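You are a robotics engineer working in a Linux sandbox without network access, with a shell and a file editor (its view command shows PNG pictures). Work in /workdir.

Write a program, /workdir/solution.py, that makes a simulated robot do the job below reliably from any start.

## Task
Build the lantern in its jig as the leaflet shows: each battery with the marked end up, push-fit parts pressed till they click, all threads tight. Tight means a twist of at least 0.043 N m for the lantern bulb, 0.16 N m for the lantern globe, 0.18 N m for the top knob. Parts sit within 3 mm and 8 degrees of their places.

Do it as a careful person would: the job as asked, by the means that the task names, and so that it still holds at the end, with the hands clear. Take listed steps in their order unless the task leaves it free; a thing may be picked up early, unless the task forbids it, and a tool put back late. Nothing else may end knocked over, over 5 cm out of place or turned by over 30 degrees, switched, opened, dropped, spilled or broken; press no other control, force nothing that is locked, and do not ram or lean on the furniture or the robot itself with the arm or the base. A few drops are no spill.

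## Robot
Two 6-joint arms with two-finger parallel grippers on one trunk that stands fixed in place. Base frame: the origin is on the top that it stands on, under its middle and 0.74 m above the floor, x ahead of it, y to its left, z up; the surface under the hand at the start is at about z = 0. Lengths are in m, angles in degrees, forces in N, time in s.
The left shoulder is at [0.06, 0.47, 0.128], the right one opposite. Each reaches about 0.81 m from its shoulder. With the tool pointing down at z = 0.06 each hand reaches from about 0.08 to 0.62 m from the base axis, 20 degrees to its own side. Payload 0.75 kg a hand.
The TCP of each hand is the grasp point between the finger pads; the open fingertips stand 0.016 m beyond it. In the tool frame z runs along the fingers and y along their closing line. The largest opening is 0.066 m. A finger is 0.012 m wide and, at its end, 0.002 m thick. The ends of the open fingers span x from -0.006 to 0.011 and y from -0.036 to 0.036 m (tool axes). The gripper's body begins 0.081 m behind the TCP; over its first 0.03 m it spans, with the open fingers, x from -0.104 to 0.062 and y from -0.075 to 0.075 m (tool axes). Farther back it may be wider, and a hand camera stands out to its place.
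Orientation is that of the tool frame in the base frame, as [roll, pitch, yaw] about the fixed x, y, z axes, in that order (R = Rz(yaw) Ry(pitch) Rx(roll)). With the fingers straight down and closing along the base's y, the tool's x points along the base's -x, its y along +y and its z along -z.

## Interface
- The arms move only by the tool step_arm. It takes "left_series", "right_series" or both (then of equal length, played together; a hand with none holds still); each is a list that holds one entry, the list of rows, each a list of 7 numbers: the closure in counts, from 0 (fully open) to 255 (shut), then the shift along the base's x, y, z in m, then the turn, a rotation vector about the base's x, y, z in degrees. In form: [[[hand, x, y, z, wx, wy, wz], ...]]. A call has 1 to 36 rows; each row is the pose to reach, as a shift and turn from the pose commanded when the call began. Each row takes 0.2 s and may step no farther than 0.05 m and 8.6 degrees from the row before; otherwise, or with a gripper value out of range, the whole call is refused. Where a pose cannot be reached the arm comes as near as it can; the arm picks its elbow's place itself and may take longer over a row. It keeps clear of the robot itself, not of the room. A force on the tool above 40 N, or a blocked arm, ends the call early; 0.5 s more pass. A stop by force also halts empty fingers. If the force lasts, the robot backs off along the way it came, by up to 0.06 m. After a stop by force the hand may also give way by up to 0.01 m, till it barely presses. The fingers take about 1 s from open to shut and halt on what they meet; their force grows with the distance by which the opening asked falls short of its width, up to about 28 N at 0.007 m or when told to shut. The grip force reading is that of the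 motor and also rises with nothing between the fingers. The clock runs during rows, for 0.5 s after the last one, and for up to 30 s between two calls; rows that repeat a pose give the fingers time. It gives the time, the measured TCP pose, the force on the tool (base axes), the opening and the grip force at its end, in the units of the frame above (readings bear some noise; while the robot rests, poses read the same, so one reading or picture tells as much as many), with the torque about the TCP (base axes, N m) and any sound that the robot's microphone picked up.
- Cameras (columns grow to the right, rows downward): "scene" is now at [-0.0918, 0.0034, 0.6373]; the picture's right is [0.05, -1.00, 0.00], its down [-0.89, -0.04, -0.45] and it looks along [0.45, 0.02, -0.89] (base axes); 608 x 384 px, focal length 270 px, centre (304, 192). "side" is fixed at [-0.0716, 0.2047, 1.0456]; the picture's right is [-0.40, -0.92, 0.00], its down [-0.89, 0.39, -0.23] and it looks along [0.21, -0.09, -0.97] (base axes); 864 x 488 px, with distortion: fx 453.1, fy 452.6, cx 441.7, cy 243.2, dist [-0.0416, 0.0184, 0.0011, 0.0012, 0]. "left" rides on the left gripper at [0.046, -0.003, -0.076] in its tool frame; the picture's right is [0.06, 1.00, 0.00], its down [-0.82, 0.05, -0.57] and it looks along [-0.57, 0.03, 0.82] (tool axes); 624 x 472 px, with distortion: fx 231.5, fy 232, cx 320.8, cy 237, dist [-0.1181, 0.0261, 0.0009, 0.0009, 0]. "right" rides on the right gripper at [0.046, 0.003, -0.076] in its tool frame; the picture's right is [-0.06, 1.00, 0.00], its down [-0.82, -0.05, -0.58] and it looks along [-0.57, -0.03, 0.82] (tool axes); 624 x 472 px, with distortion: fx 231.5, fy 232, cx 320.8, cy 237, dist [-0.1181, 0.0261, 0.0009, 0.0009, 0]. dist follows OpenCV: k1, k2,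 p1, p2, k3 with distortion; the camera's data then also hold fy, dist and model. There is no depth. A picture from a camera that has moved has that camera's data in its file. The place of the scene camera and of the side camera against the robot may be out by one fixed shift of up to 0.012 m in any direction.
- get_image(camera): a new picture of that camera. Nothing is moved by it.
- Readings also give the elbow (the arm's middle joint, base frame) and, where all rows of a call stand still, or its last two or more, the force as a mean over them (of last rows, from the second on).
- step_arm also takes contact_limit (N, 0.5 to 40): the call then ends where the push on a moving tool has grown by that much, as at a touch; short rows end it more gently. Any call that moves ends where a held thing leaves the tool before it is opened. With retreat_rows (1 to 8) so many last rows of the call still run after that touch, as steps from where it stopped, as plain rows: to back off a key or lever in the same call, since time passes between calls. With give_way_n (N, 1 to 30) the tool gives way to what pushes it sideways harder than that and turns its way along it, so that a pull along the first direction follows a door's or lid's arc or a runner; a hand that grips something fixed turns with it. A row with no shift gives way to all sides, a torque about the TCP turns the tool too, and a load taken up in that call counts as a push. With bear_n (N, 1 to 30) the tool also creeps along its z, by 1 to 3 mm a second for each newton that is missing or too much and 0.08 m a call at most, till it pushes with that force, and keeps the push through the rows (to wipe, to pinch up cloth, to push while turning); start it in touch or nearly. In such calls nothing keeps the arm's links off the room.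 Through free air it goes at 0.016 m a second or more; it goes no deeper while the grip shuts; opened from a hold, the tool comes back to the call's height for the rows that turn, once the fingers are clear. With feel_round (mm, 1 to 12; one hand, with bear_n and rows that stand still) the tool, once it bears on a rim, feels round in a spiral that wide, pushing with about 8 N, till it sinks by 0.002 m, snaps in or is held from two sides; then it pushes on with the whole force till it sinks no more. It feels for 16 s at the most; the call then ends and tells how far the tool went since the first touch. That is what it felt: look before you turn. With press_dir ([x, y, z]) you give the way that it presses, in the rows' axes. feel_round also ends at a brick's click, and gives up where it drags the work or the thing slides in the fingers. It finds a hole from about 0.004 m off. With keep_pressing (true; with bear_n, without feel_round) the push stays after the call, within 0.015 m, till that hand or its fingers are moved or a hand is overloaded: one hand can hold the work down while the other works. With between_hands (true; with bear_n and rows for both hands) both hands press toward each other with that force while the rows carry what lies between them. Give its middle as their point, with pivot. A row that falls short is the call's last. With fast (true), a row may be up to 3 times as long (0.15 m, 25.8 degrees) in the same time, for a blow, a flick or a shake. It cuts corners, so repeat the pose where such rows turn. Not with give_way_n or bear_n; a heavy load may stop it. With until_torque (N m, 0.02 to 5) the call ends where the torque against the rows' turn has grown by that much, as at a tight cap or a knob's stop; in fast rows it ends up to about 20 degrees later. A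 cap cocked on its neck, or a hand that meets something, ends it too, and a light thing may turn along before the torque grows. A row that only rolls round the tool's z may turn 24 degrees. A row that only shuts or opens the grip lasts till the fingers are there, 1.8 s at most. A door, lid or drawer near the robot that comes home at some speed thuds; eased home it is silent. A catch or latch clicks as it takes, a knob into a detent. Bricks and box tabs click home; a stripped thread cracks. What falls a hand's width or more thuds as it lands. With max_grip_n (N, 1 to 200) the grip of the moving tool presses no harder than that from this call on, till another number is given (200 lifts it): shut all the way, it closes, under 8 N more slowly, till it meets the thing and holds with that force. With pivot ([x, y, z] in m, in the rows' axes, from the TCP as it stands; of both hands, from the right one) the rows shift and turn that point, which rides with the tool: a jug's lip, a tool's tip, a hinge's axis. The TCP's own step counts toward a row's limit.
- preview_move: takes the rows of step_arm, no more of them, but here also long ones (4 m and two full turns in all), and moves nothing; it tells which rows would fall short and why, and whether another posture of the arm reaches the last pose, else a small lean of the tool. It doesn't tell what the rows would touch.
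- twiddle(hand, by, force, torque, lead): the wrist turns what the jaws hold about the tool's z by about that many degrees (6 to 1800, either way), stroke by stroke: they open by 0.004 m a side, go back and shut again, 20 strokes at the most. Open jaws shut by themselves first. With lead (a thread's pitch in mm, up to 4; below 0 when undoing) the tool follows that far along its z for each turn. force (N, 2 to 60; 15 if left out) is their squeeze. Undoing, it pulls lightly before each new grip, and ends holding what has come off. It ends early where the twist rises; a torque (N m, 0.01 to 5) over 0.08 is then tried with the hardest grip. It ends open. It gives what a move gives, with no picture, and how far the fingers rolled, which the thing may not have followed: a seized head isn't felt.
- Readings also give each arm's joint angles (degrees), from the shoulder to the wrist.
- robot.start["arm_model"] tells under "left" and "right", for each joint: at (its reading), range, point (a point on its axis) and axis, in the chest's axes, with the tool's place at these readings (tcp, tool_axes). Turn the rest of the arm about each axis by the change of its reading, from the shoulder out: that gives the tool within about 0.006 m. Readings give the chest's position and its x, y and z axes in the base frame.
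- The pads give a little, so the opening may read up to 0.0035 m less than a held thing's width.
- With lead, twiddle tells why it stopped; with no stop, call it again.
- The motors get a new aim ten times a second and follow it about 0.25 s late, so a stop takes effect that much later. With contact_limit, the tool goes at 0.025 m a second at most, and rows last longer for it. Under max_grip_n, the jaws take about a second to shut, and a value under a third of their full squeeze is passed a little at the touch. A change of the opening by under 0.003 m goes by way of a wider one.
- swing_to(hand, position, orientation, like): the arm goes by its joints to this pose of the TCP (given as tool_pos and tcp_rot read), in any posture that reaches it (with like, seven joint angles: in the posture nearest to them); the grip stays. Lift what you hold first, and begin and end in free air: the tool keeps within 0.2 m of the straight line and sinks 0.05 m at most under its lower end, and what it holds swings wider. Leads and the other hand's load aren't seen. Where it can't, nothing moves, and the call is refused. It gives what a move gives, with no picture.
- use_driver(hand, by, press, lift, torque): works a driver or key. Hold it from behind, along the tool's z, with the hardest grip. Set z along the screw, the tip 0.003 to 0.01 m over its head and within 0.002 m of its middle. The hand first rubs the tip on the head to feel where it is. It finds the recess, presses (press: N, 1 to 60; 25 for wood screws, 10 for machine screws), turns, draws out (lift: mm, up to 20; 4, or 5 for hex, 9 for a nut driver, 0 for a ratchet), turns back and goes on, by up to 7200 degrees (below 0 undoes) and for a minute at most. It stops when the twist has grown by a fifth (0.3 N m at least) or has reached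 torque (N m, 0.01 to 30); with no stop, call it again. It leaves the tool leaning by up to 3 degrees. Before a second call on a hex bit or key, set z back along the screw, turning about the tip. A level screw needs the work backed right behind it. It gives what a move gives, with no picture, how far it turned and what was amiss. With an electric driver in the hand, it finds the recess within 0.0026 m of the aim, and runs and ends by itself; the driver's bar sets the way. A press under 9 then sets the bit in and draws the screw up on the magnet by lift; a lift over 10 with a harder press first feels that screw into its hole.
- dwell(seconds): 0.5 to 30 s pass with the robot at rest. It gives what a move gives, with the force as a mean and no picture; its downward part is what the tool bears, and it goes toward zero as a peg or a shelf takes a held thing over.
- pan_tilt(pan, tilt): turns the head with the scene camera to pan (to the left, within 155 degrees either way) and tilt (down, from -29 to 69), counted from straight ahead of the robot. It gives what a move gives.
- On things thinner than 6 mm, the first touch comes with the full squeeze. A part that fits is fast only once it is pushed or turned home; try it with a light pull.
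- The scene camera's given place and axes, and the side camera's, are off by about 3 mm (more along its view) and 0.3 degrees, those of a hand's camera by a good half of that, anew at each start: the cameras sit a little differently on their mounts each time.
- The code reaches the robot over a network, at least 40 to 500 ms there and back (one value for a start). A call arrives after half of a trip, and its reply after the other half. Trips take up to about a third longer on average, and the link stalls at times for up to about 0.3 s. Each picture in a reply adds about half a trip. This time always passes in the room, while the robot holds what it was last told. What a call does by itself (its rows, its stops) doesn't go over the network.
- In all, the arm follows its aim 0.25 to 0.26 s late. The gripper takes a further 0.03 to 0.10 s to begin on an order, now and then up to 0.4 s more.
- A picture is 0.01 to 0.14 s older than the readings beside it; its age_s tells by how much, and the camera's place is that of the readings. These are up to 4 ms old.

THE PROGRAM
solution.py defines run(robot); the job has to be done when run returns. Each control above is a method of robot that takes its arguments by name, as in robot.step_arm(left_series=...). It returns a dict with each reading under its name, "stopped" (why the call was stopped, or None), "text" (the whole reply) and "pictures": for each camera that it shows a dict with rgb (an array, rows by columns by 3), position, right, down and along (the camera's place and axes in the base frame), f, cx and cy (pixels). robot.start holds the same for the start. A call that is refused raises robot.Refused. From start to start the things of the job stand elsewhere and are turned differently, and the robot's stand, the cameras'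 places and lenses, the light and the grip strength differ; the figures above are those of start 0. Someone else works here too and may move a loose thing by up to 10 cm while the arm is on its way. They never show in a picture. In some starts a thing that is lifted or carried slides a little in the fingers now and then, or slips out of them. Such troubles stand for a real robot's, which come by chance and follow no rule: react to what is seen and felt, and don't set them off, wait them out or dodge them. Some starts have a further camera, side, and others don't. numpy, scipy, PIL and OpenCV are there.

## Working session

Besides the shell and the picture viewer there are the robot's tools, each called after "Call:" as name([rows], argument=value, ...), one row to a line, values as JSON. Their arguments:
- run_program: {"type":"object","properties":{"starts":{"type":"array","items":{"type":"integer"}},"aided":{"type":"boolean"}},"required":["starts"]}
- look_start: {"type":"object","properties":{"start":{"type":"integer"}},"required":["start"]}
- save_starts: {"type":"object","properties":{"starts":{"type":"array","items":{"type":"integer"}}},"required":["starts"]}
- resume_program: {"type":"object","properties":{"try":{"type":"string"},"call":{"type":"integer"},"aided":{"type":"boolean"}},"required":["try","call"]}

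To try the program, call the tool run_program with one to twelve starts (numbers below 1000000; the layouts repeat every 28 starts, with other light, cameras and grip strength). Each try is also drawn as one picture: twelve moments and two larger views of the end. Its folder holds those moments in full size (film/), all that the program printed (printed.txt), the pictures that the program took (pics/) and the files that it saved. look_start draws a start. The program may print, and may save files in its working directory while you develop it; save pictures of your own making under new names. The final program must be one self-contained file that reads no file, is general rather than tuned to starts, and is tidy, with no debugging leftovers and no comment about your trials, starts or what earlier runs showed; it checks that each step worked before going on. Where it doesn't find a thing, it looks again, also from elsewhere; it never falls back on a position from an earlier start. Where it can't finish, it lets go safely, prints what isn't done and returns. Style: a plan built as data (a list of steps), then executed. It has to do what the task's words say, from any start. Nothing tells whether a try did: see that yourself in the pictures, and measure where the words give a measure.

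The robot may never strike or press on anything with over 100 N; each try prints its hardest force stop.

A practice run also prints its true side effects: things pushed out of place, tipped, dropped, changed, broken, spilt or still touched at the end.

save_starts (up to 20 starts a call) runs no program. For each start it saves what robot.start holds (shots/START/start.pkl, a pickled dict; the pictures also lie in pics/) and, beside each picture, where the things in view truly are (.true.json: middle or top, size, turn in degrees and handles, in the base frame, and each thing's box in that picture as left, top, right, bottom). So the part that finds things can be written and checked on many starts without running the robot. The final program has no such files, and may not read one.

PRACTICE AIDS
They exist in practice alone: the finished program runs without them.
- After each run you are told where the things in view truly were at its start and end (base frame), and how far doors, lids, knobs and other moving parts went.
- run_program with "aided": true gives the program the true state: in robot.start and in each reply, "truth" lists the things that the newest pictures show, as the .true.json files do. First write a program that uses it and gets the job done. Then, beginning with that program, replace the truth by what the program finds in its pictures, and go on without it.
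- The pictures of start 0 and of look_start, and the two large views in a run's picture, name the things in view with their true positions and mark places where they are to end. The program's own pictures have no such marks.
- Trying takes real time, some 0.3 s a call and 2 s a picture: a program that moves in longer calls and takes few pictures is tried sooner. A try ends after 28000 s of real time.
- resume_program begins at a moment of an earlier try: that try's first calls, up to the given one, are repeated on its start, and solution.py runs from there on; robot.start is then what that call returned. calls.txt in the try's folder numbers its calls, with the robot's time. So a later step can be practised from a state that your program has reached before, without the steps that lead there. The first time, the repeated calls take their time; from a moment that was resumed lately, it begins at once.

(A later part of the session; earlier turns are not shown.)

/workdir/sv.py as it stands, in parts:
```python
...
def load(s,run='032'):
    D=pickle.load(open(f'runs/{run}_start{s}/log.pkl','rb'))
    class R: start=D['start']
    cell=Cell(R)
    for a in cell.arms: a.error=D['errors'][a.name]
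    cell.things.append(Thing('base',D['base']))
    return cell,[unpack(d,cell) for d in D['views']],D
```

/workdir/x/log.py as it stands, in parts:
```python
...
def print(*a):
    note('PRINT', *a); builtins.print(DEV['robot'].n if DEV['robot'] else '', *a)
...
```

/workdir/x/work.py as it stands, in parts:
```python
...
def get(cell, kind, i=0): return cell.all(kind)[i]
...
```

```bash
cd /workdir && cat src/i_scout.py; cat src/c_parts.py
```

```text
# Things are sought in rounds, so that those already found cannot pass for others.
ROUNDS = (('cover', 'hood', 'disc', 'rack', 'stand'), ('leaflet',), ('globe', 'battery', 'gasket', 'washer', 'knob'),
          ('button', 'bulb', 'tube', 'cone', 'bar', 'handle'))
NEARLY_SYMMETRIC = {'cover': 90, 'hood': 90, 'rack': 180}
# Tool poses to calibrate in: the place from the base's foot; yaw from the arm's heading, lean and roll.
CALIBRATION = {
    'left': [(-0.05, -0.05, 0.19, 0, 0, 0), (0, 0.2, 0.24, -45, 45, 25), (-0.1, 0.05, 0.19, 45, 45, 0),
             (0.1, 0.2, 0.24, 0, 25, -25), (-0.1, 0, 0.19, 90, 45, 0), (-0.2, 0.15, 0.24, 0, 45, 25),
             (0, 0.1, 0.19, 0, 45, 0), (-0.1, 0.2, 0.24, 0, 45, -25)],
    'right': [(-0.05, -0.1, 0.24, 0, 25, 25), (-0.1, -0.1, 0.19, -45, 45, 0), (0.05, -0.25, 0.24, 45, 45, 0),
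              (-0.05, -0.2, 0.24, 45, 45, -25), (0, -0.15, 0.24, -90, -25, 25), (-0.05, -0.05, 0.19, 0, 45, 0),
              (0.05, -0.25, 0.24, 0, 45, 25), (-0.15, -0.2, 0.24, 45, 25, -25)]}
BEHIND_LEAFLET = slab((100, 232), -100, 297, 'white', at=(84, 0))


def with_contents(thing):
    return [thing] + [Thing(part, thing.where @ at) for part, at in CONTENTS.get(thing.kind, [])]


def best_views(body, views, others):
    """The few views that show most of a body."""
    def nearness(view):
        local = apply(inverse(view.where), body.ball[0])
        pixel = view.image_of(local)
        return (local[2] > 0.03 and view.inside(pixel, 10) and pixel[1] < view.last_row) / np.linalg.norm(local)

    near = [view for view in sorted(views, key=nearness, reverse=True)[:7] if nearness(view)]
    return sorted(near, key=lambda view: -nearness(view) * len(Edges(view, body, others)) ** 2)[:3]


class Scout:
    """Finds the things and keeps track of where they are; mistakes holds where a kind seemed to be, but was not."""

    def __init__(self, cell):
        self.cell, self.missing, self.looks = cell, [], 0
        self.visited, self.hints, self.mistakes = [], [], []

    def begin(self, kinds):
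        """Finds the base, calibrates both arms on it, and maps these kinds of things."""
        cell = self.cell
        cell.unsure = [ANY_PART, self.backdrop(0.49)]
        base = self.find_base()
        cell.things.append(base)
        cell.unsure = [ANY_PART, self.backdrop(base.where[0, 3] + 0.2)]
        views = self.calibrate(base)
        next_bench = [slab((270, 250), 0, 60, 'table', at=(380, -690)), slab((60, 220), 0, 280, 'white', at=(590, -760))]
        cell.fixtures.append(Body(next_bench, pose(Y * base.where[1, 3])))
        views += self.look_around(Chart(views, cell.obstacles()), 12)
        self.missing = [Thing(kind, base.where) for kind in kinds]
        self.search(list(self.missing), views, rounds=6)
        if not cell.all('leaflet'):
            cell.fixtures.append(cell.unsure[1])
        cell.unsure = []

    @staticmethod
    def backdrop(x):
        return Body([slab((20, 700), 0, 300, 'white')], pose((x, -0.1, 0), about(Y, 20)))

    def find_base(self):
        for pan, tilt in ((None, None), (10, 60), (30, 50), (-15, 50)):
            if pan is not None:
                for arm in self.cell.arms:
                    self.cell.park(arm)
                self.cell.robot.pan_tilt(pan=pan, tilt=tilt)
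            view = self.cell.picture('scene', self.cell.arms)
            for _, spot in Chart([view], self.cell.fixtures[1:]).matches(Thing('base', pose()), range(-40, 41, 10), 3):
                fit = Fit(Thing('base', spot), [view], spread((8, 8, 6), (0.5, 0.5, 6)), reaches=(5, 4, 2.5, 2))
                if fit.count > 100 and fit.agreement > 0.75:
                    foot = view.eye + (fit.where[:3, 3] - view.eye) * view.eye[2] / (view.eye - fit.where[:3, 3])[2]
                    return Thing('base', upright(*foot[:2], heading(fit.where[:3, 0])))
        raise Trouble('the base is nowhere to be seen')

    def calibrate(self, base):
        cell, calibration, views = self.cell, Calibration(self.cell, base), []
        for arm in cell.arms:
            cell.park(cell.other(arm))
            outward, taken = unit((base.where[:3, 3] - arm.link.shoulder) * (1, 1, 0)), 0
            for *offset, yaw, lean, roll in CALIBRATION[arm.name]:
                rot = tool_down(heading(outward) + yaw, lean, roll)
                tools = [pose(base.where[:3, 3] + offset - back * outward + up * Z, rot)
                         for back in (0, 0.04, 0.08, 0.12, 0.16) for up in (0, 0.02, 0.04, 0.07)]
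                if cell.reach_any(arm, tools):
                    views.append(cell.look(arm))
                    taken += calibration.add(views[-1])
            if taken < 3:
                raise Trouble(f"the {arm.name} hand's camera does not recognise the base")
        for view in views:
            view.where = view.arm.camera_at(view.q)
        return views

    def look_at(self, point):
        """A view of a point of the table, from another side each time; None if no arm gets there."""
        cell = self.cell
        self.visited.append(point)
        for arm in sorted(cell.arms, key=lambda arm: np.linalg.norm(point - arm.link.shoulder)):
            tools, outward = [], heading(point - arm.link.shoulder)
            sides = np.roll((0, 50, -50, 100, -100), -(self.looks % 3))
            for aside, lean, height in product(sides, (0, 15, 30, 45), (0.27, 0.33)):
                eye = point + about(Z, outward + aside) @ (-height * np.tan(np.radians(lean + 13)), 0, height)
                rot = tool_down(outward + aside, lean)
                tools.append(pose(eye - rot @ arm.mount[:3, 3], rot))
            if any(arm.posture(tool, margin=0.05) is not None for tool in tools):
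                cell.park(cell.other(arm))
                if cell.reach_any(arm, tools):
                    return cell.look(arm)
        return None

    def look_around(self, chart, count, near=None, radius=0.1):
        """New views of the places that the chart knows least, above all round a point."""
        reach = np.min([np.linalg.norm(TABLE - arm.link.shoulder[:2], axis=-1) for arm in self.cell.arms], axis=0)
        wanted = np.float32((reach < 0.68) & IN_REACH)
        for body in chart.known:
            for height in np.arange(0, top_of(body), 0.07):
                wanted *= distance_to(body, GROUND + height * Z) > 0.015
        if near is not None:
            wanted *= np.exp(-0.5 * (np.linalg.norm(TABLE - near[:2], axis=-1) / radius) ** 2)
        views = []
        for _ in range(count):
            blind = cv2.GaussianBlur(wanted / (1 + (chart.weights[0] / 0.8) ** 2), (0, 0), 0.04 / PITCH) * (wanted > 0)
            for point in self.visited:
                blind[np.linalg.norm(GROUND - point, axis=-1) < 0.07] *= 0.1
            if near is None and views and blind.max() < 0.3:
                break
            view = self.look_at(GROUND[np.unravel_index(blind.argmax(), blind.shape)])
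            if view:
                views.append(view)
                chart.add(view)
        return views

    def look_closer(self, count):
        """New views of the places that were most like something missing."""
        views = []
        for _, point in sorted(self.hints, key=lambda hint: -hint[0]):
            if len(views) < count and all(np.linalg.norm(point - seen) > 0.04 for seen in self.visited):
                views += filter(None, [self.look_at(point)])
        return views

    def examine(self, kind, where, views):
        """How clearly the views show a thing near a pose or near one that looks much the same (0 to 1), and its pose."""
        known, solids = self.cell.obstacles(), group(with_contents(Thing(kind, pose()))).solids

        def fitted(where, reaches=(9, 6, 4, 2.5, 2), chosen=None):
            body = Body(solids, where)
            prior = level_spread(where, (5, 5, 0.4), (0.3, 0.3, 5))
            return Fit(body, chosen or best_views(body, views, known), prior, known, reaches=reaches)

        def refined(fit):
            shifts = [0 * X] * (0.2 < fit.agreement < 0.8) + [5 * X, -5 * X, 5 * Y, -5 * Y] * (0.35 < fit.agreement < 0.75)
            return max([fit] + [fitted(shifted(fit.where, shift * MM)) for shift in shifts], key=lambda fit: fit.agreement)

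        def best_twin(fit, shifts):
            chosen = [sighting.view for sighting in fit.sightings]
            twins = [fitted(fit.where @ pose(Y * shift * MM, about(Z, yaw)), (4, 2), chosen)
                     for yaw, shift in product(range(0, 360, NEARLY_SYMMETRIC[kind]), shifts)]
            return max(twins, key=lambda twin: twin.agreement + likeness(Body(solids, twin.where), chosen, known)[0])

        fit = fitted(where)
        if fit.agreement > 0.2 and kind in NEARLY_SYMMETRIC:
            fit = best_twin(refined(best_twin(fit, (0, 45, -45) if kind == 'rack' else [0])), [0])
        else:
            fit = refined(fit)
        return fit.agreement * min(fit.count / 25, 1), fit.where

    def best_pose(self, thing, chart, views, upright_only):
        """How clearly the views show a thing at its likeliest pose, and a copy of it there; None if nowhere.

        In doubt, it is taken to rest on the same side as before.
        """
        kind, spots, tried = thing.kind, [], []
        for rest, period in rests_of(kind)[:1 if upright_only else None]:
            yaws = range(-6, 7, 3) if kind == 'leaflet' else range(0, NEARLY_SYMMETRIC.get(kind, period) or 1, 10)
            matches = chart.matches(Thing(kind, rest), yaws, 20)
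            doubt = 0.2 * (abs(rest[2, 2] - thing.where[2, 2]) > 0.6)
            spots += [(score - doubt, spot @ rest) for score, spot in matches if score > (0.25 if kind == 'leaflet' else 0.45)]
        spots += [(0.5, t.where @ at) for t in self.cell.things for part, at in CONTENTS.get(t.kind, []) if part == kind]
        ruled_out = self.cell.obstacles() + [Body([BEHIND_LEAFLET], t.where) for t in self.cell.all('leaflet')]
        ruled_out += [Body([rod(12, -12, 12, 'table')], pose(point)) for other, point in self.mistakes if other == kind]

        def possible(where):
            return all(distance_to(other, Thing(kind, where).ball[0]) > 0 for other in ruled_out)

        best, found = 0, (0, None)
        for score, where in sorted(spots, key=lambda spot: -spot[0]):
            if score + 1.35 > best and possible(where):
                clarity, fitted = self.examine(kind, where, views)
                tried.append((score + clarity, Thing(kind, where).ball[0] * (1, 1, 0)))
                if clarity > 0.55 and score + 1.5 * clarity > best and possible(fitted):
                    best, found = score + 1.5 * clarity, (clarity, Thing(kind, fitted))
        self.hints += tried * (not best)
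        return found

    def assign(self, things, views, upright_only):
        """Gives missing things the places at which the views show them, the clearest first."""
        chart, offers = Chart(views, self.cell.obstacles()), {}
        while things:
            for thing in things:
                offers[thing.kind] = offers.get(thing.kind) or self.best_pose(thing, chart, views, upright_only)
            thing = max(things, key=lambda thing: offers[thing.kind][0])
            if not offers[thing.kind][1]:
                return
            thing.where, thing.poles_known = offers.pop(thing.kind)[1].where, False
            things.remove(thing)
            self.missing.remove(thing)
            self.cell.things += with_contents(thing)
            offers = {kind: (clarity, rival) for kind, (clarity, rival) in offers.items()
                      if not rival or distance_to(thing, rival.ball[0]) > 0}

    def search(self, things, views, rounds, near=None):
        """Puts missing things back on the map, with more views while any of them is not found."""
        for attempt in range(rounds):
            self.hints = []
            for kinds in ROUNDS:
                wanted = [thing for thing in things if thing.kind in kinds and thing in self.missing]
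                if wanted:
                    self.assign(wanted, views, upright_only=near is None and not attempt)
            if attempt == rounds - 1 or not any(thing in self.missing for thing in things):
                return
            self.looks += 1
            views = views + self.look_closer(1 + attempt // 2)
            views += self.look_around(Chart(views, self.cell.obstacles()), 2 + attempt // 2, near, 0.07 * (1 + attempt))

    def find_again(self, things, near, views=(), rounds=6):
        """Takes things off the map and looks for them, first round a point."""
        cell = self.cell
        for arm in cell.arms:
            cell.rise(arm)
        for thing in things:
            if thing in cell.things:
                cell.things.remove(thing)
                self.missing.append(thing)
        cell.unsure, self.visited = [ANY_PART], []
        try:
            views = list(views) + self.look_around(Chart(views, cell.obstacles()), 2, near, 0.06)
            self.search(things, views, rounds, near)
        finally:
            cell.unsure = []

    def sighted(self, things, view, reaches=(0, 25)):
        """Tells whether a view shows some things close to where they were together, and corrects their places."""
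        others, body = self.cell.obstacles(*things), group(things)
        lean = 2 if body.where[2, 2] > 0.9 and body.where[2, 3] > 3 * MM else 0.3
        for reach in reaches:
            start = swung_to_match(view, body, reach, others) if reach else None
            turning = 1.5 if len(things) > 1 else 3 + reach / 3
            prior = level_spread(body.where, (3 + reach / 3, 3 + reach / 3, 0.4), (lean, lean, turning))
            fit = Fit(body, [view], prior, others, start, (9, 6, 4, 2.5, 2))
            needed = 0.5 if likeness(Body(body.solids, fit.where), [view], others)[0] > 0.25 else 0.7
            if fit.count >= 12 and fit.agreement > needed + reach / 250:
                for thing in things:
                    thing.where = fit.where @ inverse(body.where) @ thing.where
                return True
        return False

    def displaced(self, view, near):
        """The loose parts near a point that a view should show, but doesn't."""
        gone = []
        for thing in self.cell.things:
            if thing.kind in PARTS and not (thing.fitted or thing.elusive) and np.linalg.norm(thing.ball[0] - near) < 0.16:
                others = self.cell.obstacles(thing)
                match, pixels = likeness(thing, [view], others)
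                if pixels > 300 and match < 0.35:
                    gone += [thing] * bool(Fit(thing, [view], level_spread(thing.where, 1.5, 1), others).agreement < 0.4)
        return gone

    def read_poles(self, thing, where, view):
        """A battery's pose with its ends the way round that a close view shows them; other things keep their pose."""
        if thing.kind != 'battery':
            return where
        others = self.cell.obstacles(thing)
        fits = [Fit(Body(thing.solids, at), [view], spread(1, 0.5), others) for at in (where, where @ RED_FOR_RED)]
        likelier = where if best_fit(fits) is fits[0] else where @ RED_FOR_RED
        verdict = band_as_expected(likelier, view, others)
        if verdict is None:
            return where
        thing.poles_known = True
        return likelier if verdict else likelier @ END_FOR_END

    def check(self, thing, view):
        """Measures a loose thing's place; it and its neighbours are sought if they have moved. Tells if all was well."""
        holder = self.cell.holder_with(thing)
        in_holder = bool(holder) and self.sighted(holder, view, (0, 15))
        seen = self.sighted([thing], view, [0] if in_holder else (0, 25))
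        thing.elusive |= in_holder and not seen
        if seen:
            thing.where = self.read_poles(thing, thing.where, view)
        gone = [other for other in self.displaced(view, thing.ball[0]) if other is not thing]
        gone += [thing] * (not seen and not thing.elusive)
        if gone:
            middles = [other.ball[0] for other in gone]
            self.find_again(gone, middles[-1], [view], rounds=4)
            for other, middle in zip(gone, middles):
                other.elusive = np.linalg.norm(other.ball[0] - middle) < 6 * MM
                self.restore(other)
        return not gone

    def restore(self, thing):
        """Keeps a thing on the map that a search did not find."""
        if thing in self.missing:
            self.missing.remove(thing)
            self.cell.things.append(thing)

    def track(self, host, view):
        """Follows the lantern as it shifts in its jig, or a holder on the table; returns its pose as this view has it."""
        cell = self.cell
        if host is cell.base:
            members, prior = cell.lantern(), spread((0.6, 0.6, 0.1), (0.05, 0.05, 0.4))
        else:
            members, prior = cell.filled(host), spread((2, 2, 0.1), (0.05, 0.05, 1))
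        fit = Fit(group(members), [view], prior, cell.obstacles(*members))
        if host is cell.base and fit.count > 100:
            host.misses = (host.misses + 1) * (fit.agreement < 0.25)
            if host.misses > 2:
                raise Failure('the lantern has left its place in the jig')
        if fit.count < 40 or fit.agreement < 0.4:
            return host.where
        move = fit.where @ inverse(host.where)
        for member in members:
            member.where = move @ member.where
        return fit.seen_at[0]


# ---------------------------------------------------------------- the parts (mm, standing on z = 0)

def corners(offset):
    return [(sx * offset, sy * offset) for sx in (-1, 1) for sy in (-1, 1)]


def rod(radius, z0, z1, top, side=None, at=(0, 0), **options):
    return Prism(Outline(radius, at), z0, z1, top, side, **options)


def slab(half, z0, z1, top, side=None, at=(0, 0), corner=0.0, **options):
    return Prism(Outline(half, at, corner), z0, z1, top, side, **options)


def bore(size, z0, z1, colour, at=(0, 0)):
    return Outline(size, at), z0, z1, colour


def ring(outer, inner, z0, z1, top, side=None, inside=None, at=(0, 0), **options):
    return rod(outer, z0, z1, top, side, at, holes=[bore(inner, z0, z1, inside or top, at)], **options)


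def capped(radius, height, chamfer, colour, hole, inside):
    return [rod(radius, 0, height - chamfer, colour, holes=[bore(hole, 0, 9, inside)]),
            Taper(radius, radius - chamfer, height - chamfer, height, colour, edges='t')]


WELLS, POSTS, LEGS = corners(23), corners(43.3), [(0, -36.2), (0, 36.2)]
BAR_HOLES, BULB_HOLE = [(0, y) for y in (45, 0, -45, -90)], (0, 90)

SHAPES = {
    'base': [
        slab((56.1, 56.1), 3, 37.4, 'yellow', 'ochre', corner=7, edges='t', trust=0.5,
             holes=[bore(16.9, 9.4, 99, 'well', at) for at in WELLS]),
        slab((53.1, 53.1), 37.4, 46, 'yellow', 'ochre', corner=6, edges='th',
             holes=[bore(16.9, 0, 46, 'ochre', at) for at in WELLS]),
        rod(4.85, 46, 82.6, 'black', edges='tf'),
        slab((68, 78), 0, 3, 'white', edges=''),
        *[rod(8.1, 9.4, 9.9, 'gold', at=at, edges='t') for at in WELLS],
        *[slab(half, 46, 46.1, 'black', at=(x, y), edges='t', trust=0.4) for x, y in corners(43.7)
          for half in [(1.3, 5.5), (5.5, 1.3)][:1 + (x * y < 0)]]],
    'battery': [rod(16, 0, 0.2, 'mirror', edges=''), rod(16.4, 0.2, 45.7, 'red'), rod(16.4, 45.7, 59.6, 'white', edges='tf'),
                rod(10.95, 59.6, 60.1, 'mirror', edges='t'), rod(4.7, 60.1, 61.4, 'mirror', edges='')],
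    'disc': [rod(42.2, 0, 3, 'green', edges='tb'), ring(38.3, 27, 3, 3.1, 'gold', inside='green', edges='th'),
             ring(12, 5.2, 3, 15, 'black', inside='pit')],
    'cover': [
        slab((55.4, 55.4), 0, 54.4, 'black', corner=7, edges='tb', trust=0.15),
        ring(26.4, 23.8, 54.4, 68.9, 'yellow', 'ochre', 'well'),
        rod(11.2, 54.4, 88.3, 'white', 'chalk', holes=[bore(5.2, 76, 99, 'black')], edges='tf'),
        Taper(11.2, 10.2, 88.3, 89.3, 'white', holes=[bore(5.2, 76, 89.3, 'black')], edges='th', trust=0.6),
        rod(4, 54.4, 63.4, 'white', at=(-43.3, 0), edges='tf'),
        *[ring(9.6, 6.1, 54.4, 64, 'yellow', 'ochre', 'well', at) for at in POSTS]],
    'cone': [rod(22.5, 0, 17.6, 'any', holes=[bore(11.25, 0, 17.6, 'gloom')], edges='tb', trust=0.25),
             Taper(22.5, 15.6, 17.6, 26.8, 'mirror', 'any', holes=[bore(11.25, 0, 26.8, 'gloom')], edges='th')],
    'button': capped(8.8, 15, 0.8, 'red', 4.2, 'well'),
    'bulb': [rod(4.85, 0, 11, 'chalk', edges='bf', trust=0.6), Taper(4.85, 8.5, 11, 18, 'cream', edges=''),
             rod(8.5, 18, 31, 'cream'), Taper(8.5, 6, 31, 36.3, 'cream', edges='t')],
    'tube': [rod(14.5, 0, 47.8, 'white', 'mirror', holes=[bore(11.45, 0, 23, 'slate'), bore(11.45, 25, 47.8, 'slate')])],
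    'gasket': [ring(30.1, 26.9, 0, 7.8, 'orange')],
    'globe': [rod(29.8, 80, 87.5, 'black'), rod(4, 87.5, 123.3, 'steel', edges='f', trust=0.7),
              ring(30, 27, 0, 6, 'slate', edges='b', trust=0.7), rod(29.5, 6, 80, 'glass', edges='')],
    'bar': [rod(5.95, 0, 102.7, 'mirror', 'any')],
    'hood': [
        slab((56.4, 56.4), 0, 6, 'yellow', 'ochre', corner=7, edges='th',
             holes=[bore(6.7, 0, 6, 'well', at) for at in POSTS]),
        ring(19, 4.4, 6, 18, 'yellow', 'ochre', 'well', edges='h'),
        *[slab((8.75, 8.75), 6, 15, 'black', at=at, holes=[bore((6.2, 6.2), 0, 15, 'black', at)], edges='tbf')
          for at in LEGS]],
    'washer': [ring(13, 4.5, 0, 7.8, 'blue', inside='pit')],
    'knob': capped(15, 19.8, 1.5, 'black', 4.2, 'pit'),
    'handle': [slab((6.4, 41.8), 64, 75.5, 'black', corner=1), *[slab((6, 6), 0, 64, 'black', at=at) for at in LEGS]],
    'stand': [slab((20.3, 53), 0, 4, 'slate', edges='tb'),
              *[slab((9.5, 9.5), 4, 14, 'slate', at=at, edges='', holes=[bore((7, 7), 0, 14, 'pit', at)]) for at in LEGS]],
    'rack': [slab((19.5, 109.3), 0, 20.5, 'slate',
                  holes=[bore(7.3, 6, 20.5, 'pit', at) for at in BAR_HOLES] + [bore(5.7, 6, 20.5, 'pit', BULB_HOLE)])],
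    'leaflet': [slab((1, 217), 0, 297, 'white', edges=''), slab((1, 36), 10, 82, 'yellow', at=(-0.2, -135), edges='tbf')],
}

# width: between the fingers; tips, under: how near the fingertips come to the foot, or from below to the top;
# period: of its symmetry about z (0: round); yaws: directions to hold it from; lying: height of its axis if it lies.
Part = namedtuple('Part', 'width tips under top period yaws lying')
PARTS = {
    'battery': Part(32.8, 39, 39, 61.4, 0, [0], 16.4),
    'disc': Part(24, 4.5, None, 15, 0, [0], None),
    'cover': Part(52.8, 56.5, None, 89.3, 360, range(0, 360, 30), None),
    'cone': Part(45, 10, 12, 26.8, 0, [0], 22.5),
    'button': Part(17.6, 3, 3, 15, 0, [0], 8.8),
    'bulb': Part(17, 19, None, 36.3, 0, [0], 8.5),
    'tube': Part(29, 26, 26, 47.8, 0, [0], 14.5),
    'gasket': Part(60.2, 1.5, 1.5, 7.8, 0, [0], None),
    'globe': Part(59.6, 70, None, 123.3, 0, [0], 30),
    'bar': Part(12, 80, 80, 103.5, 0, [0], 6),
    'hood': Part(38, 7.8, None, 18, 180, [90], None),
    'washer': Part(26, 1.5, 1.5, 7.8, 0, [0], None),
    'knob': Part(30, 4, 4, 19.8, 0, [0], 15),
    'handle': Part(12.8, 58, None, 75.5, 180, [90], None)}
# mouth: how far above its seat the thread takes (mm); degrees: from there till tight; squeeze: to run it down with.
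Thread = namedtuple('Thread', 'mouth degrees torque squeeze')
THREADS = {'bulb': Thread(4, 890, 0.043, 200), 'globe': Thread(7.5, 700, 0.16, 7), 'knob': Thread(8, 2150, 0.18, 12)}
REVERSIBLE = ('tube', 'gasket', 'bar', 'washer')
OVER, ON_SIDE = about(X, 180), about(Y, 90)
# A battery turned over so that it fills the same space, or so that its red part does.
END_FOR_END, RED_FOR_RED = pose(Z * 61.4 * MM, OVER), pose(Z * 45.9 * MM, OVER)
CONTENTS = {'rack': [('bar', pose(np.r_[at, 6] * MM)) for at in BAR_HOLES], 'stand': [('handle', pose(Z * 4 * MM))]}


def rests_of(kind):
    """The poses in which a thing can rest on the table at the origin, the upright one first, with their yaw periods."""
    if kind not in PARTS:
        return [(pose(rot=about(Y, 26 * (kind == 'leaflet'))), 180 if kind == 'stand' else 360)]
    part = PARTS[kind]
    rests = [(pose(), part.period)]
    if kind not in REVERSIBLE + ('cover', 'globe'):
        rests.append((pose(Z * part.top * MM, OVER), part.period))
    if kind == 'bar':
        rests.append((pose(Z * 6 * MM), 0))
    if part.lying:
        rests.append((pose(np.array([-part.top / 2, 0, part.lying]) * MM, ON_SIDE), 180 if kind in REVERSIBLE else 360))
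    return rests


def finger_shape(width):
    outline = [(-3, -0.3, 16.3), (9.5, -0.3, 16.3), (-3, 2.5, 16.3), (9.5, 2.5, 16.3),
               (-15, -0.3, -60), (28, -0.3, -60), (-15, 32, -60), (28, 32, -60)]
    return [Hull([(x, side * (width / MM / 2 + y), z) for x, y, z in outline], 'finger') for side in (-1, 1)]
```

```bash
cd /workdir && cat src/h_cell.py src/g_room.py; for s in 3362 3382 3385; do ls runs/050_start$s/pics | wc -l; done; grep -v -E "step_arm$|get_image$" runs/050_start3362/calls.txt | head -20; ls runs/050_start3362/pics | head -6
```

```text
# ---------------------------------------------------------------- the robot at its table

ANY_PART = Body([slab((340, 650), 0, 125, 'table', at=(300, 0))], pose())


class Thing(Body):
    """A part or a fixture, with what is known of its place.

    elusive: it stays on the map although a view missed it; misses: how often it was not found there;
    failures: how often each arm and hold went wrong with it; poles_known: a close view has told a battery's ends apart.
    """

    def __init__(self, kind, where):
        super().__init__(list(SHAPES[kind]), where)
        self.kind, self.fitted, self.elusive, self.misses, self.failures = kind, False, False, 0, Counter()
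        self.poles_known = False


class Cell:
    """Both arms, the cameras and the things on the table; unsure holds the spaces in which anything may stand."""

    def __init__(self, robot):
        self.robot = robot
        self.left, self.right = Arm(robot, 'left'), Arm(robot, 'right')
        self.arms = [self.left, self.right]
        self.things, self.unsure = [], []
        self.fixtures = [Body([rod(52, 0, 75, 'black'), rod(30, 0, 500, 'black'),
                               rod(40, 250, 700, 'black', at=(-60, 0))], pose())]
        self.fixtures += [Body([rod(108, 0, 25, 'black'), rod(85, 0, 72, 'black'), rod(58, 0, 160, 'black')],
                               upright(*arm.link.shoulder[:2])) for arm in self.arms]

    def other(self, arm):
        return self.right if arm is self.left else self.left

    def all(self, kind):
        return [t for t in self.things if t.kind == kind]

    @property
    def base(self):
        return self.all('base')[0]

    def obstacles(self, *but):
        """The fixtures, and the things that no hand holds."""
        return self.fixtures + [t for t in self.things if t not in (*but, self.left.held, self.right.held)]

    def lantern(self):
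        """The base and what has been fitted to it."""
        return [self.base] + [t for t in self.things if t.fitted]

    def filled(self, holder):
        """A holder and what stands in it."""
        parts = [t for t in self.obstacles() if t in self.things and t.kind in PARTS]
        return [holder] + [t for t in parts if distance_to(holder, t.where[:3, 3]) < 2 * MM and t.where[2, 2] > 0.9]

    def holder_with(self, thing):
        """The holder in which a thing stands and all that stands in it; empty if the thing is in none."""
        groups = [self.filled(holder) for holder in self.things if holder.kind in CONTENTS]
        return next((members for members in groups if thing in members), [])

    def balls(self, arm, postures, width=None, load=True):
        hand = hand_balls(arm.width if width is None else width)
        if arm.held and load:
            hand = np.vstack([hand, load_balls(Body(arm.held.solids, arm.in_hand))])
        postures = np.atleast_2d(postures)
        return arm_balls(arm.link, postures + arm.offsets(postures[-1], arm.error), hand)

    def room(self, arm, postures, width=None, spare=(), grasping=False):
        """The gap that the arm leaves to anything in each of these postures.

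        When grasping, the load, the other arm and the gap between fingers and table don't count,
        and all but the fingers have to keep farther off.
        """
        centres, radii = self.balls(arm, postures, width, not grasping)
        wary = radii + 8 * MM * grasping * (np.arange(len(radii)) >= FINGER_BALLS)
        least = clearance(centres, wary, self.unsure + self.obstacles(*spare))
        least = np.minimum(least, (centres[..., 2] - radii)[:, FINGER_BALLS * grasping:].min(axis=1))
        least = np.minimum(least, clearance(centres[:, :HAND_BALLS], radii[:HAND_BALLS] + GUARD + arm.wariness, [arm.foot]))
        if not grasping:
            others, sizes = self.balls(self.other(arm), self.other(arm).q)
            apart = np.linalg.norm(centres[:, None, ::8] - others[0, ::8, None], axis=-1).min(axis=(1, 2))
            for i in np.flatnonzero(apart < 0.25):
                least[i] = min(least[i], (cdist(centres[i], others[0]) - radii[:, None] - sizes).min())
        return least

    def waypoints(self, arm, goal):
        """Postures above the arm and above its goal, and drawn-in ones between the two."""
        found = [arm.posture(shifted(arm.tool_at(q), Z * up), q) for q in (arm.q, goal) for up in (0.03, 0.07, 0.12, 0.2)]
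        wrists = ((0.5, 0.32), (0.44, 0.39), (0.4, 0.26), (0.34, 0.42), (0.28, 0.34), (0.54, 0.25))
        for share, (radius, height), aside in product((0, 0.5, 1), wrists, (0, -25, 25)):
            q = arm.q + share * (goal - arm.q)
            wrist = arm.link.shoulder + about(Z, aside) @ spin(2, arm.link.sense * q[0]) @ (radius, 0, height)
            rot = about(Z, aside) @ arm.link.tool(q)[:3, :3]
            for rot in [rot] + [swing(rot[:, 2], -Z) @ rot] * bool(rot[2, 2] > -0.9):
                found.append(arm.posture(pose(wrist + HAND * rot[:, 2], rot), q))
        return [q for q in found if q is not None]

    def way(self, arm, goal, wanted=0.025):
        """A short series of postures that leads to the goal with room to spare."""
        nodes = np.array([arm.q, goal] + self.waypoints(arm, goal))
        ends, end_rooms = arm.link.tool(nodes[:2])[:, :3, 3], self.room(arm, nodes[:2])

        def shortfall(postures):
            eased = np.minimum(0.9 * end_rooms, end_rooms - MM) + 0.2 * cdist(arm.link.tool(postures)[:, :3, 3], ends)
            return np.maximum(np.minimum(eased.min(axis=1), wanted) - self.room(arm, postures), 0)

        nodes = nodes[shortfall(nodes) < 5 * MM]
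        effort = nodes * (1, 1, 1, 0.3, 0.5, 0.2)
        costs, checked = cdist(effort, effort) + 0.1, set()
        while True:
            total, before = shortest_path(costs, indices=0, return_predecessors=True)
            if not np.isfinite(total[1]):
                raise Trouble(f'the {arm.name} arm finds no free way')
            path = [1]
            while path[0]:
                path.insert(0, before[path[0]])
            unchecked = set(zip(path, path[1:])) - checked
            if not unchecked:
                return list(nodes[path[1:]])
            for a, b in unchecked:
                count = int((np.abs(nodes[b] - nodes[a]) / (0.03, 0.03, 0.03, 0.08, 0.06, 0.15)).max()) + 3
                short = shortfall(np.linspace(nodes[a], nodes[b], count)).max() / MM
                costs[a, b] += np.inf if short > 15 else (short / 5) ** 2
            checked |= unchecked

    @insisting
    def travel(self, arm, goal):
        """Takes the arm to a posture on a way that keeps clear of everything."""
        if goal is None:
            raise Trouble(f'the {arm.name} arm cannot reach there')
        arm.follow(self.way(arm, goal))

    def reach_any(self, arm, tools):
        """Travels to the first of these tool poses that has room; tells whether there was one."""
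        for tool in tools:
            goal = arm.posture(tool, margin=0.05)
            if goal is not None and self.room(arm, [goal])[0] > 0.03:
                self.travel(arm, goal)
                return True
        return False

    def rise(self, arm):
        """Takes an arm up, clear of the things and of any that may stand on the table unseen."""
        for q in [arm.q] + self.waypoints(arm, arm.q):
            if min(clearance(*self.balls(arm, q), [ANY_PART])[0], self.room(arm, [q])[0]) > 0.01:
                return None if q is arm.q else self.travel(arm, q)

    def park(self, arm):
        """Takes an arm out of the way, to its own side."""
        outward = 10 * np.sign(arm.link.shoulder[1])
        at = arm.link.shoulder * (1, 1, 0) + about(Z, outward) @ (0.3, 0, 0.26)
        goal = arm.posture(pose(at, tool_down(outward)))
        if np.abs(goal - arm.q).max() > 0.15:
            self.travel(arm, goal)

    def picture(self, camera, arms):
        """A new picture, in which these arms may be in the way."""
        view = View(self.robot.get_image(camera=camera)['pictures'][camera])
        for arm in arms:
            centres, radii = self.balls(arm, arm.q)
            view.robot_balls += zip(centres[0], radii + 5 * MM)
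        return view

    def look(self, arm):
        """A new picture from a hand's camera, placed by the arm's calibration."""
        view = self.picture(arm.name, [self.other(arm)])
        exact = arm.link.joints(view.where @ inverse(arm.mount), arm.q)
        arm.q = view.q = arm.q if exact is None else exact
        view.arm, view.where, view.doubt = arm, arm.camera_at(arm.q), spread(0.5, 0.2)
        view.hands, view.last_row = [Body(finger_shape(arm.width), arm.tool)], 0.55 * view.size[1]
        return view


class Calibration:
    """Finds the arms' errors and the base's place from pictures of the base taken in many postures."""

    def __init__(self, cell, base):
        self.cell, self.base, self.first_guess, self.records = cell, base, base.where, []
        arm = np.r_[np.radians([1, 1, 1, 3, 3, 3, 0.15]), np.full(3, 1.5 * MM), np.radians([0.2] * 3)]
        self.scale = np.r_[arm, arm, 15 * MM, 15 * MM, 0.7 * MM, np.radians([0.05, 0.05, 3])]
        self.expected = np.r_[cell.left.error, cell.right.error, np.zeros(6)]
        self.state, self.cov = self.expected.copy(), np.diag(self.scale ** 2)

    def predict(self, arm, q, state):
        """The base's pose in a hand camera's frame."""
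        error = state[:13] if arm is self.cell.left else state[13:26]
        return inverse(arm.camera_at(q, error)) @ nudged(self.first_guess, state[26:])

    def slopes(self, arm, q):
        here = self.predict(arm, q, self.state)
        out = np.zeros((6, len(self.state)))
        for i in np.r_[np.arange(13) + 13 * (arm is self.cell.right), 26:32]:
            out[:, i] = gap(here, self.predict(arm, q, self.state + 1e-6 * np.eye(len(self.state))[i])) / 1e-6
        return here, out

    def add(self, view):
        """Takes in one picture; tells whether the base was recognised in it."""
        _, slopes = self.slopes(view.arm, view.q)
        prior = slopes @ self.cov @ slopes.T + spread(0.3, 0.15)
        unsure = np.sqrt(np.trace(prior[:3, :3])) * view.focal[0] / np.linalg.norm(view.eye - self.base.where[:3, 3])
        start = swung_to_match(view, self.base, min(8 + 3 * unsure, 60))
        fit = Fit(self.base, [view.exact()], prior, start=start, reaches=(9, 6, 4, 2.5, 2))
        if fit.count < 60 or fit.agreement < 0.55:
            return False
        lhs, rhs = fit.sightings[0].equations(fit.where)
        damping = np.linalg.inv(np.eye(6) + lhs @ spread(0.2, 0.08))
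        self.records.append((view.arm, view.q, inverse(view.where) @ fit.where, damping @ lhs, damping @ rhs))
        self.solve()
        return True

    def solve(self):
        for _ in range(2):
            lhs, rhs = np.diag(self.scale ** -2), (self.state - self.expected) / self.scale ** 2
            self.misfits = []
            for arm, q, seen, h, g in self.records:
                here, slopes = self.slopes(arm, q)
                miss = gap(seen, here)
                self.misfits.append(np.sqrt(miss @ h @ miss / 6))
                weight = 1 if seen is self.records[-1][2] and not _ else 1 / (1 + (self.misfits[-1] / 4) ** 2)
                lhs += weight * slopes.T @ h @ slopes
                rhs += weight * slopes.T @ (h @ miss + g)
            self.cov = np.linalg.inv(lhs)
            self.state -= self.cov @ rhs
        self.cell.left.error, self.cell.right.error = self.state[:13].copy(), self.state[13:26].copy()
        self.base.where = nudged(self.first_guess, self.state[26:])


# ---------------------------------------------------------------- keeping clear

FINGER = np.array([(x, side * radius, z, radius) for side in (-1, 1) for z, radius, xs in (
    (13.5, 2.5, (-2, 3, 8)), (8, 3, (-2, 3, 8)), (1, 4.5, (-2, 3, 8)), (-8, 6.5, (-2, 8)), (-19, 9, (-2, 9)),
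    (-33, 12, (-2, 11)), (-50, 16, (0, 14)), (-70, 20, (0, 14))) for x in xs]) * MM
PALM = np.array([(46, 0, -80, 16)] + [(x, y, -96, 16) for x in np.linspace(-89, 47, 8) for y in np.linspace(-60, 60, 7)]
                + [(x, y, -135, 36) for x in (-75, -25, 25) for y in (-42, 0, 42)]) * MM
FINGER_BALLS, HAND_BALLS = len(FINGER), len(FINGER) + len(PALM)
# The robot's own guard keeps the fingers this much farther from the arm's foot than the rest of the hand.
GUARD = 20 * MM * (np.arange(HAND_BALLS) < FINGER_BALLS)


def hand_balls(width):
    """Balls (x, y, z, radius; tool frame) that cover the fingers, the gripper's body and its camera."""
    return np.vstack([FINGER + np.sign(FINGER) * (0, width / 2, 0, 0), PALM])


def arm_balls(link, postures, hand):
    """Centres (postures by balls by 3) and radii of balls that cover the hand and the arm's links."""
    elbow, wrist, tool, _ = link.chain(postures)
    on_hand = np.einsum('nij,mj->nmi', tool[:, :3, :3], hand[:, :3]) + tool[:, None, :3, 3]
    fore = wrist[:, None] + (elbow - wrist)[:, None] * np.linspace(0, 1, 9)[:, None]
    upper = elbow[:, None] + (link.shoulder - elbow)[:, None] * np.linspace(0.15, 0.45, 3)[:, None]
    radii = np.r_[hand[:, 3], np.linspace(0.04, 0.055, 9), np.full(3, 0.05)]
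    return np.concatenate([on_hand, fore, upper], axis=1), radii


def distance_to(body, points):
    """Signed distances of points from a body's prisms, holes left aside."""
    local = apply(inverse(body.where), points)
    best = np.full(local.shape[:-1], np.inf)
    for solid in body.solids:
        if solid.z1 - solid.z0 < 1 * MM:
            continue
        off = local[..., :2] - solid.outline.at
        if solid.outline.round:
            across = np.linalg.norm(off, axis=-1) - solid.outline.size
        else:
            off = np.abs(off) - solid.outline.size
            across = np.linalg.norm(np.maximum(off, 0), axis=-1) + np.minimum(off.max(axis=-1), 0)
        along = np.maximum(solid.z0 - local[..., 2], local[..., 2] - solid.z1)
        outside = np.hypot(np.maximum(across, 0), np.maximum(along, 0))
        best = np.minimum(best, outside + np.minimum(np.maximum(across, along), 0))
    return best


def top_of(body):
    """The height of a body's highest point, at most."""
    lean = np.hypot(*body.where[2, :2])
    return max(apply(body.where, (*solid.outline.at, z))[2] + lean * np.linalg.norm(solid.outline.size)
               for solid in body.solids for z in (solid.z0, solid.z1))


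def load_balls(body):
    """Balls that cover a body, in the frame in which it is placed."""
    balls = []
    for solid in body.solids:
        half = np.r_[np.ones(2) * solid.outline.size, (solid.z1 - solid.z0) / 2]
        radius = np.clip(half.min(), 6 * MM, 17 * MM)
        spans = [np.linspace(-1, 1, int(np.ceil(h / radius * 1.2)) if h > radius else 1) * max(h - radius, 0) for h in half]
        grid = np.stack(np.meshgrid(*spans), -1).reshape(-1, 3) + np.r_[solid.outline.at, (solid.z0 + solid.z1) / 2]
        balls.append(np.c_[apply(body.where, grid), np.full(len(grid), radius)])
    return np.vstack(balls)


def clearance(centres, radii, bodies):
    """For each posture, the least gap between its balls and some bodies, up to 0.04 m."""
    least = np.full(len(centres), 0.04)
    middles, sizes = map(np.array, zip(*(body.ball for body in bodies)))
    near = cdist(middles, centres.reshape(-1, 3)).reshape(len(bodies), len(centres), -1) - radii - sizes[:, None, None]
    for i in np.flatnonzero(near.min(axis=(1, 2)) < 0.04):
        posture, ball = np.nonzero(near[i] < least[:, None])
        if len(ball):
            np.minimum.at(least, posture, distance_to(bodies[i], centres[posture, ball]) - radii[ball])
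    return least
248
232
380
000_left.json
000_left.png
000_right.json
000_right.png
000_scene.json
000_scene.png
```

```bash
cd /workdir && cat t_route.py | head -40; ls shots/22 shots/22/pics; python3 - <<'E'
import json,glob
for s in (22,25,2):
    f=glob.glob(f'shots/{s}/**/*scene*.true.json',recursive=True)[0]
    d=json.load(open(f)); d=d if isinstance(d,list) else d.get('things',d)
    print(s,[(t['name'],[round(1000*x) for x in t.get('middle',t.get('top'))],t.get('turn')) for t in d if any(k in t['name'] for k in('handle','knob','tub','leaflet','holder','hood'))] if isinstance(d,list) else d)
E
ls runs/050_start3362/pics | grep png | tr '\n' ' ' | cut -c1-2500
```

```text
from geo0 import *
exec(open('x/common.py').read()); exec(open('x/work.py').read())
D=pickle.load(open('runs/007_start0/log.pkl','rb'))
cell,base=start0(FakeRobot(D['start']))
def trav(arm,q):
    t0=time.time(); w=cell.way(arm,q); P=np.vstack([np.linspace(a,b,30) for a,b in zip([arm.q]+w,w)]); r=cell.room(arm,P)
    print('     way',len(w),'room min %.0f ends %.0f %.0f maxz %.0f t %.1f'%(r.min()/MM,r[0]/MM,r[-1]/MM,arm.link.tool(P)[:,2,3].max()/MM,time.time()-t0),np.degrees(q).round()); arm.q=q
cell.travel=trav
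S=lambda x,y,z,rot=None: base.where@pose(np.array([x,y,z])*MM,rot)
seats=[('battery',1,Place(S(23,23,71.3,OVER),36)),('battery',0,Place(S(-23,-23,71.3,OVER),36)),('battery',2,Place(S(-23,23,9.9),36)),('battery',3,Place(S(23,-23,9.9),36)),
('disc',0,Place(S(0,0,71.3),11.5)),('cover',0,Place(S(0,0,37.4),9,50)),('cone',0,Place(S(0,0,98),29)),('button',0,Place(S(-43.3,0,91.8),9,15)),('bulb',0,Place(S(0,0,116),12,leans=[0])),
('tube',0,Place(S(0,0,119),8,36)),('gasket',0,Place(S(0,0,91.8),14.5,78)),('globe',0,Place(S(0,0,100),7,70,leans=[0])),*[('bar',i,Place(S(*POSTS[i],91.8),9.6)) for i in range(4)],
('hood',0,Place(S(0,0,188),36)),('washer',0,Place(S(0,0,206),18)),('knob',0,Place(S(0,0,214),10,leans=[0])),('handle',0,Place(S(0,0,194),9))]
for kind,i,goal in seats[:int(sys.argv[1])]:
    t=cell.all(kind)[i]
    for leg in range(4):
        t0=time.time(); r=Router(cell,t); g=r.first_grasp(goal); arm=g.arm
        print(kind,g.arm.name,'lean',g.hold.lean,'cost %.2f'%r.cost,'to',g.target[:3,3]/MM,g.target[:3,2],'%.1fs'%(time.time()-t0))
        park(cell,cell.other(arm)); t.where=g.source; arm.width=opening_for(kind,6)
        tool=t.where@inverse(g.hold.in_hand); above = top_of(t) + 22 * MM - apply(tool, TIP_CORNERS)[:, 2].min()
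        trav(arm,arm.posture(shifted(tool,Z*above))); arm.held,arm.in_hand=t,g.hold.in_hand; arm.q=arm.posture(shifted(tool,Z*.035))
        trav(arm,arm.posture(goal_for(g,g.target,g.place.clear+18))); arm.held=None
        t.where=g.target; arm.q=arm.posture(goal_for.__globals__['shifted'](t.where@inverse(g.hold.in_hand),Z*max(.04,g.place.clear*MM+.01)))
        if g.place is goal: break
shots/22:
pics
start.pkl

shots/22/pics:
000_left.json
000_left.png
000_left.true.json
000_right.json
000_right.png
000_right.true.json
000_scene.json
000_scene.png
000_scene.true.json
000_side.json
000_side.png
000_side.true.json
000_left.png 000_right.png 000_scene.png 000_side.png 001_scene.png 005_left.png 007_left.png 010_left.png 012_left.png 015_left.png 017_left.png 020_left.png 022_left.png 026_right.png 029_right.png 031_right.png 034_right.png 037_right.png 039_right.png 042_right.png 044_right.png 047_right.png 051_left.png 055_right.png 058_left.png 061_left.png 065_right.png 067_right.png 071_left.png 074_left.png 078_right.png 081_left.png 084_left.png 097_left.png 101_left.png 116_left.png 118_left.png 127_left.png 130_left.png 145_left.png 148_left.png 161_left.png 165_left.png 172_left.png 176_left.png 187_left.png 191_left.png 203_left.png 206_left.png 219_left.png 222_left.png 228_left.png 231_left.png 243_left.png 249_left.png 262_left.png 264_left.png 276_left.png 279_left.png 291_left.png 294_left.png 300_left.png 302_left.png 306_left.png 318_right.png 330_right.png 332_right.png 338_right.png 342_left.png 348_left.png 353_left.png 363_left.png 365_left.png 376_left.png 381_left.png 392_left.png 394_left.png 401_left.png 405_left.png 467_left.png 477_left.png 479_left.png 484_left.png 494_left.png 497_left.png 506_left.png 508_left.png 511_left.png 520_left.png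 523_left.png 535_left.png 537_left.png 545_left.png 547_left.png 555_left.png 557_left.png 562_left.png 607_left.png 622_left.png 628_left.png 642_left.png 652_left.png 656_left.png 666_left.png 679_left.png 684_left.png 693_left.png 706_left.png 711_left.png 726_left.png 735_left.png 738_left.png 749_left.png 751_left.png 763_left.png 767_left.png 780_left.png 783_right.png 790_right.png 792_right.png 802_right.png 805_left.png 811_left.png 815_left.png Traceback (most recent call last):
  File "<stdin>", line 5, in <module>
TypeError: 'NoneType' object is not iterable
```

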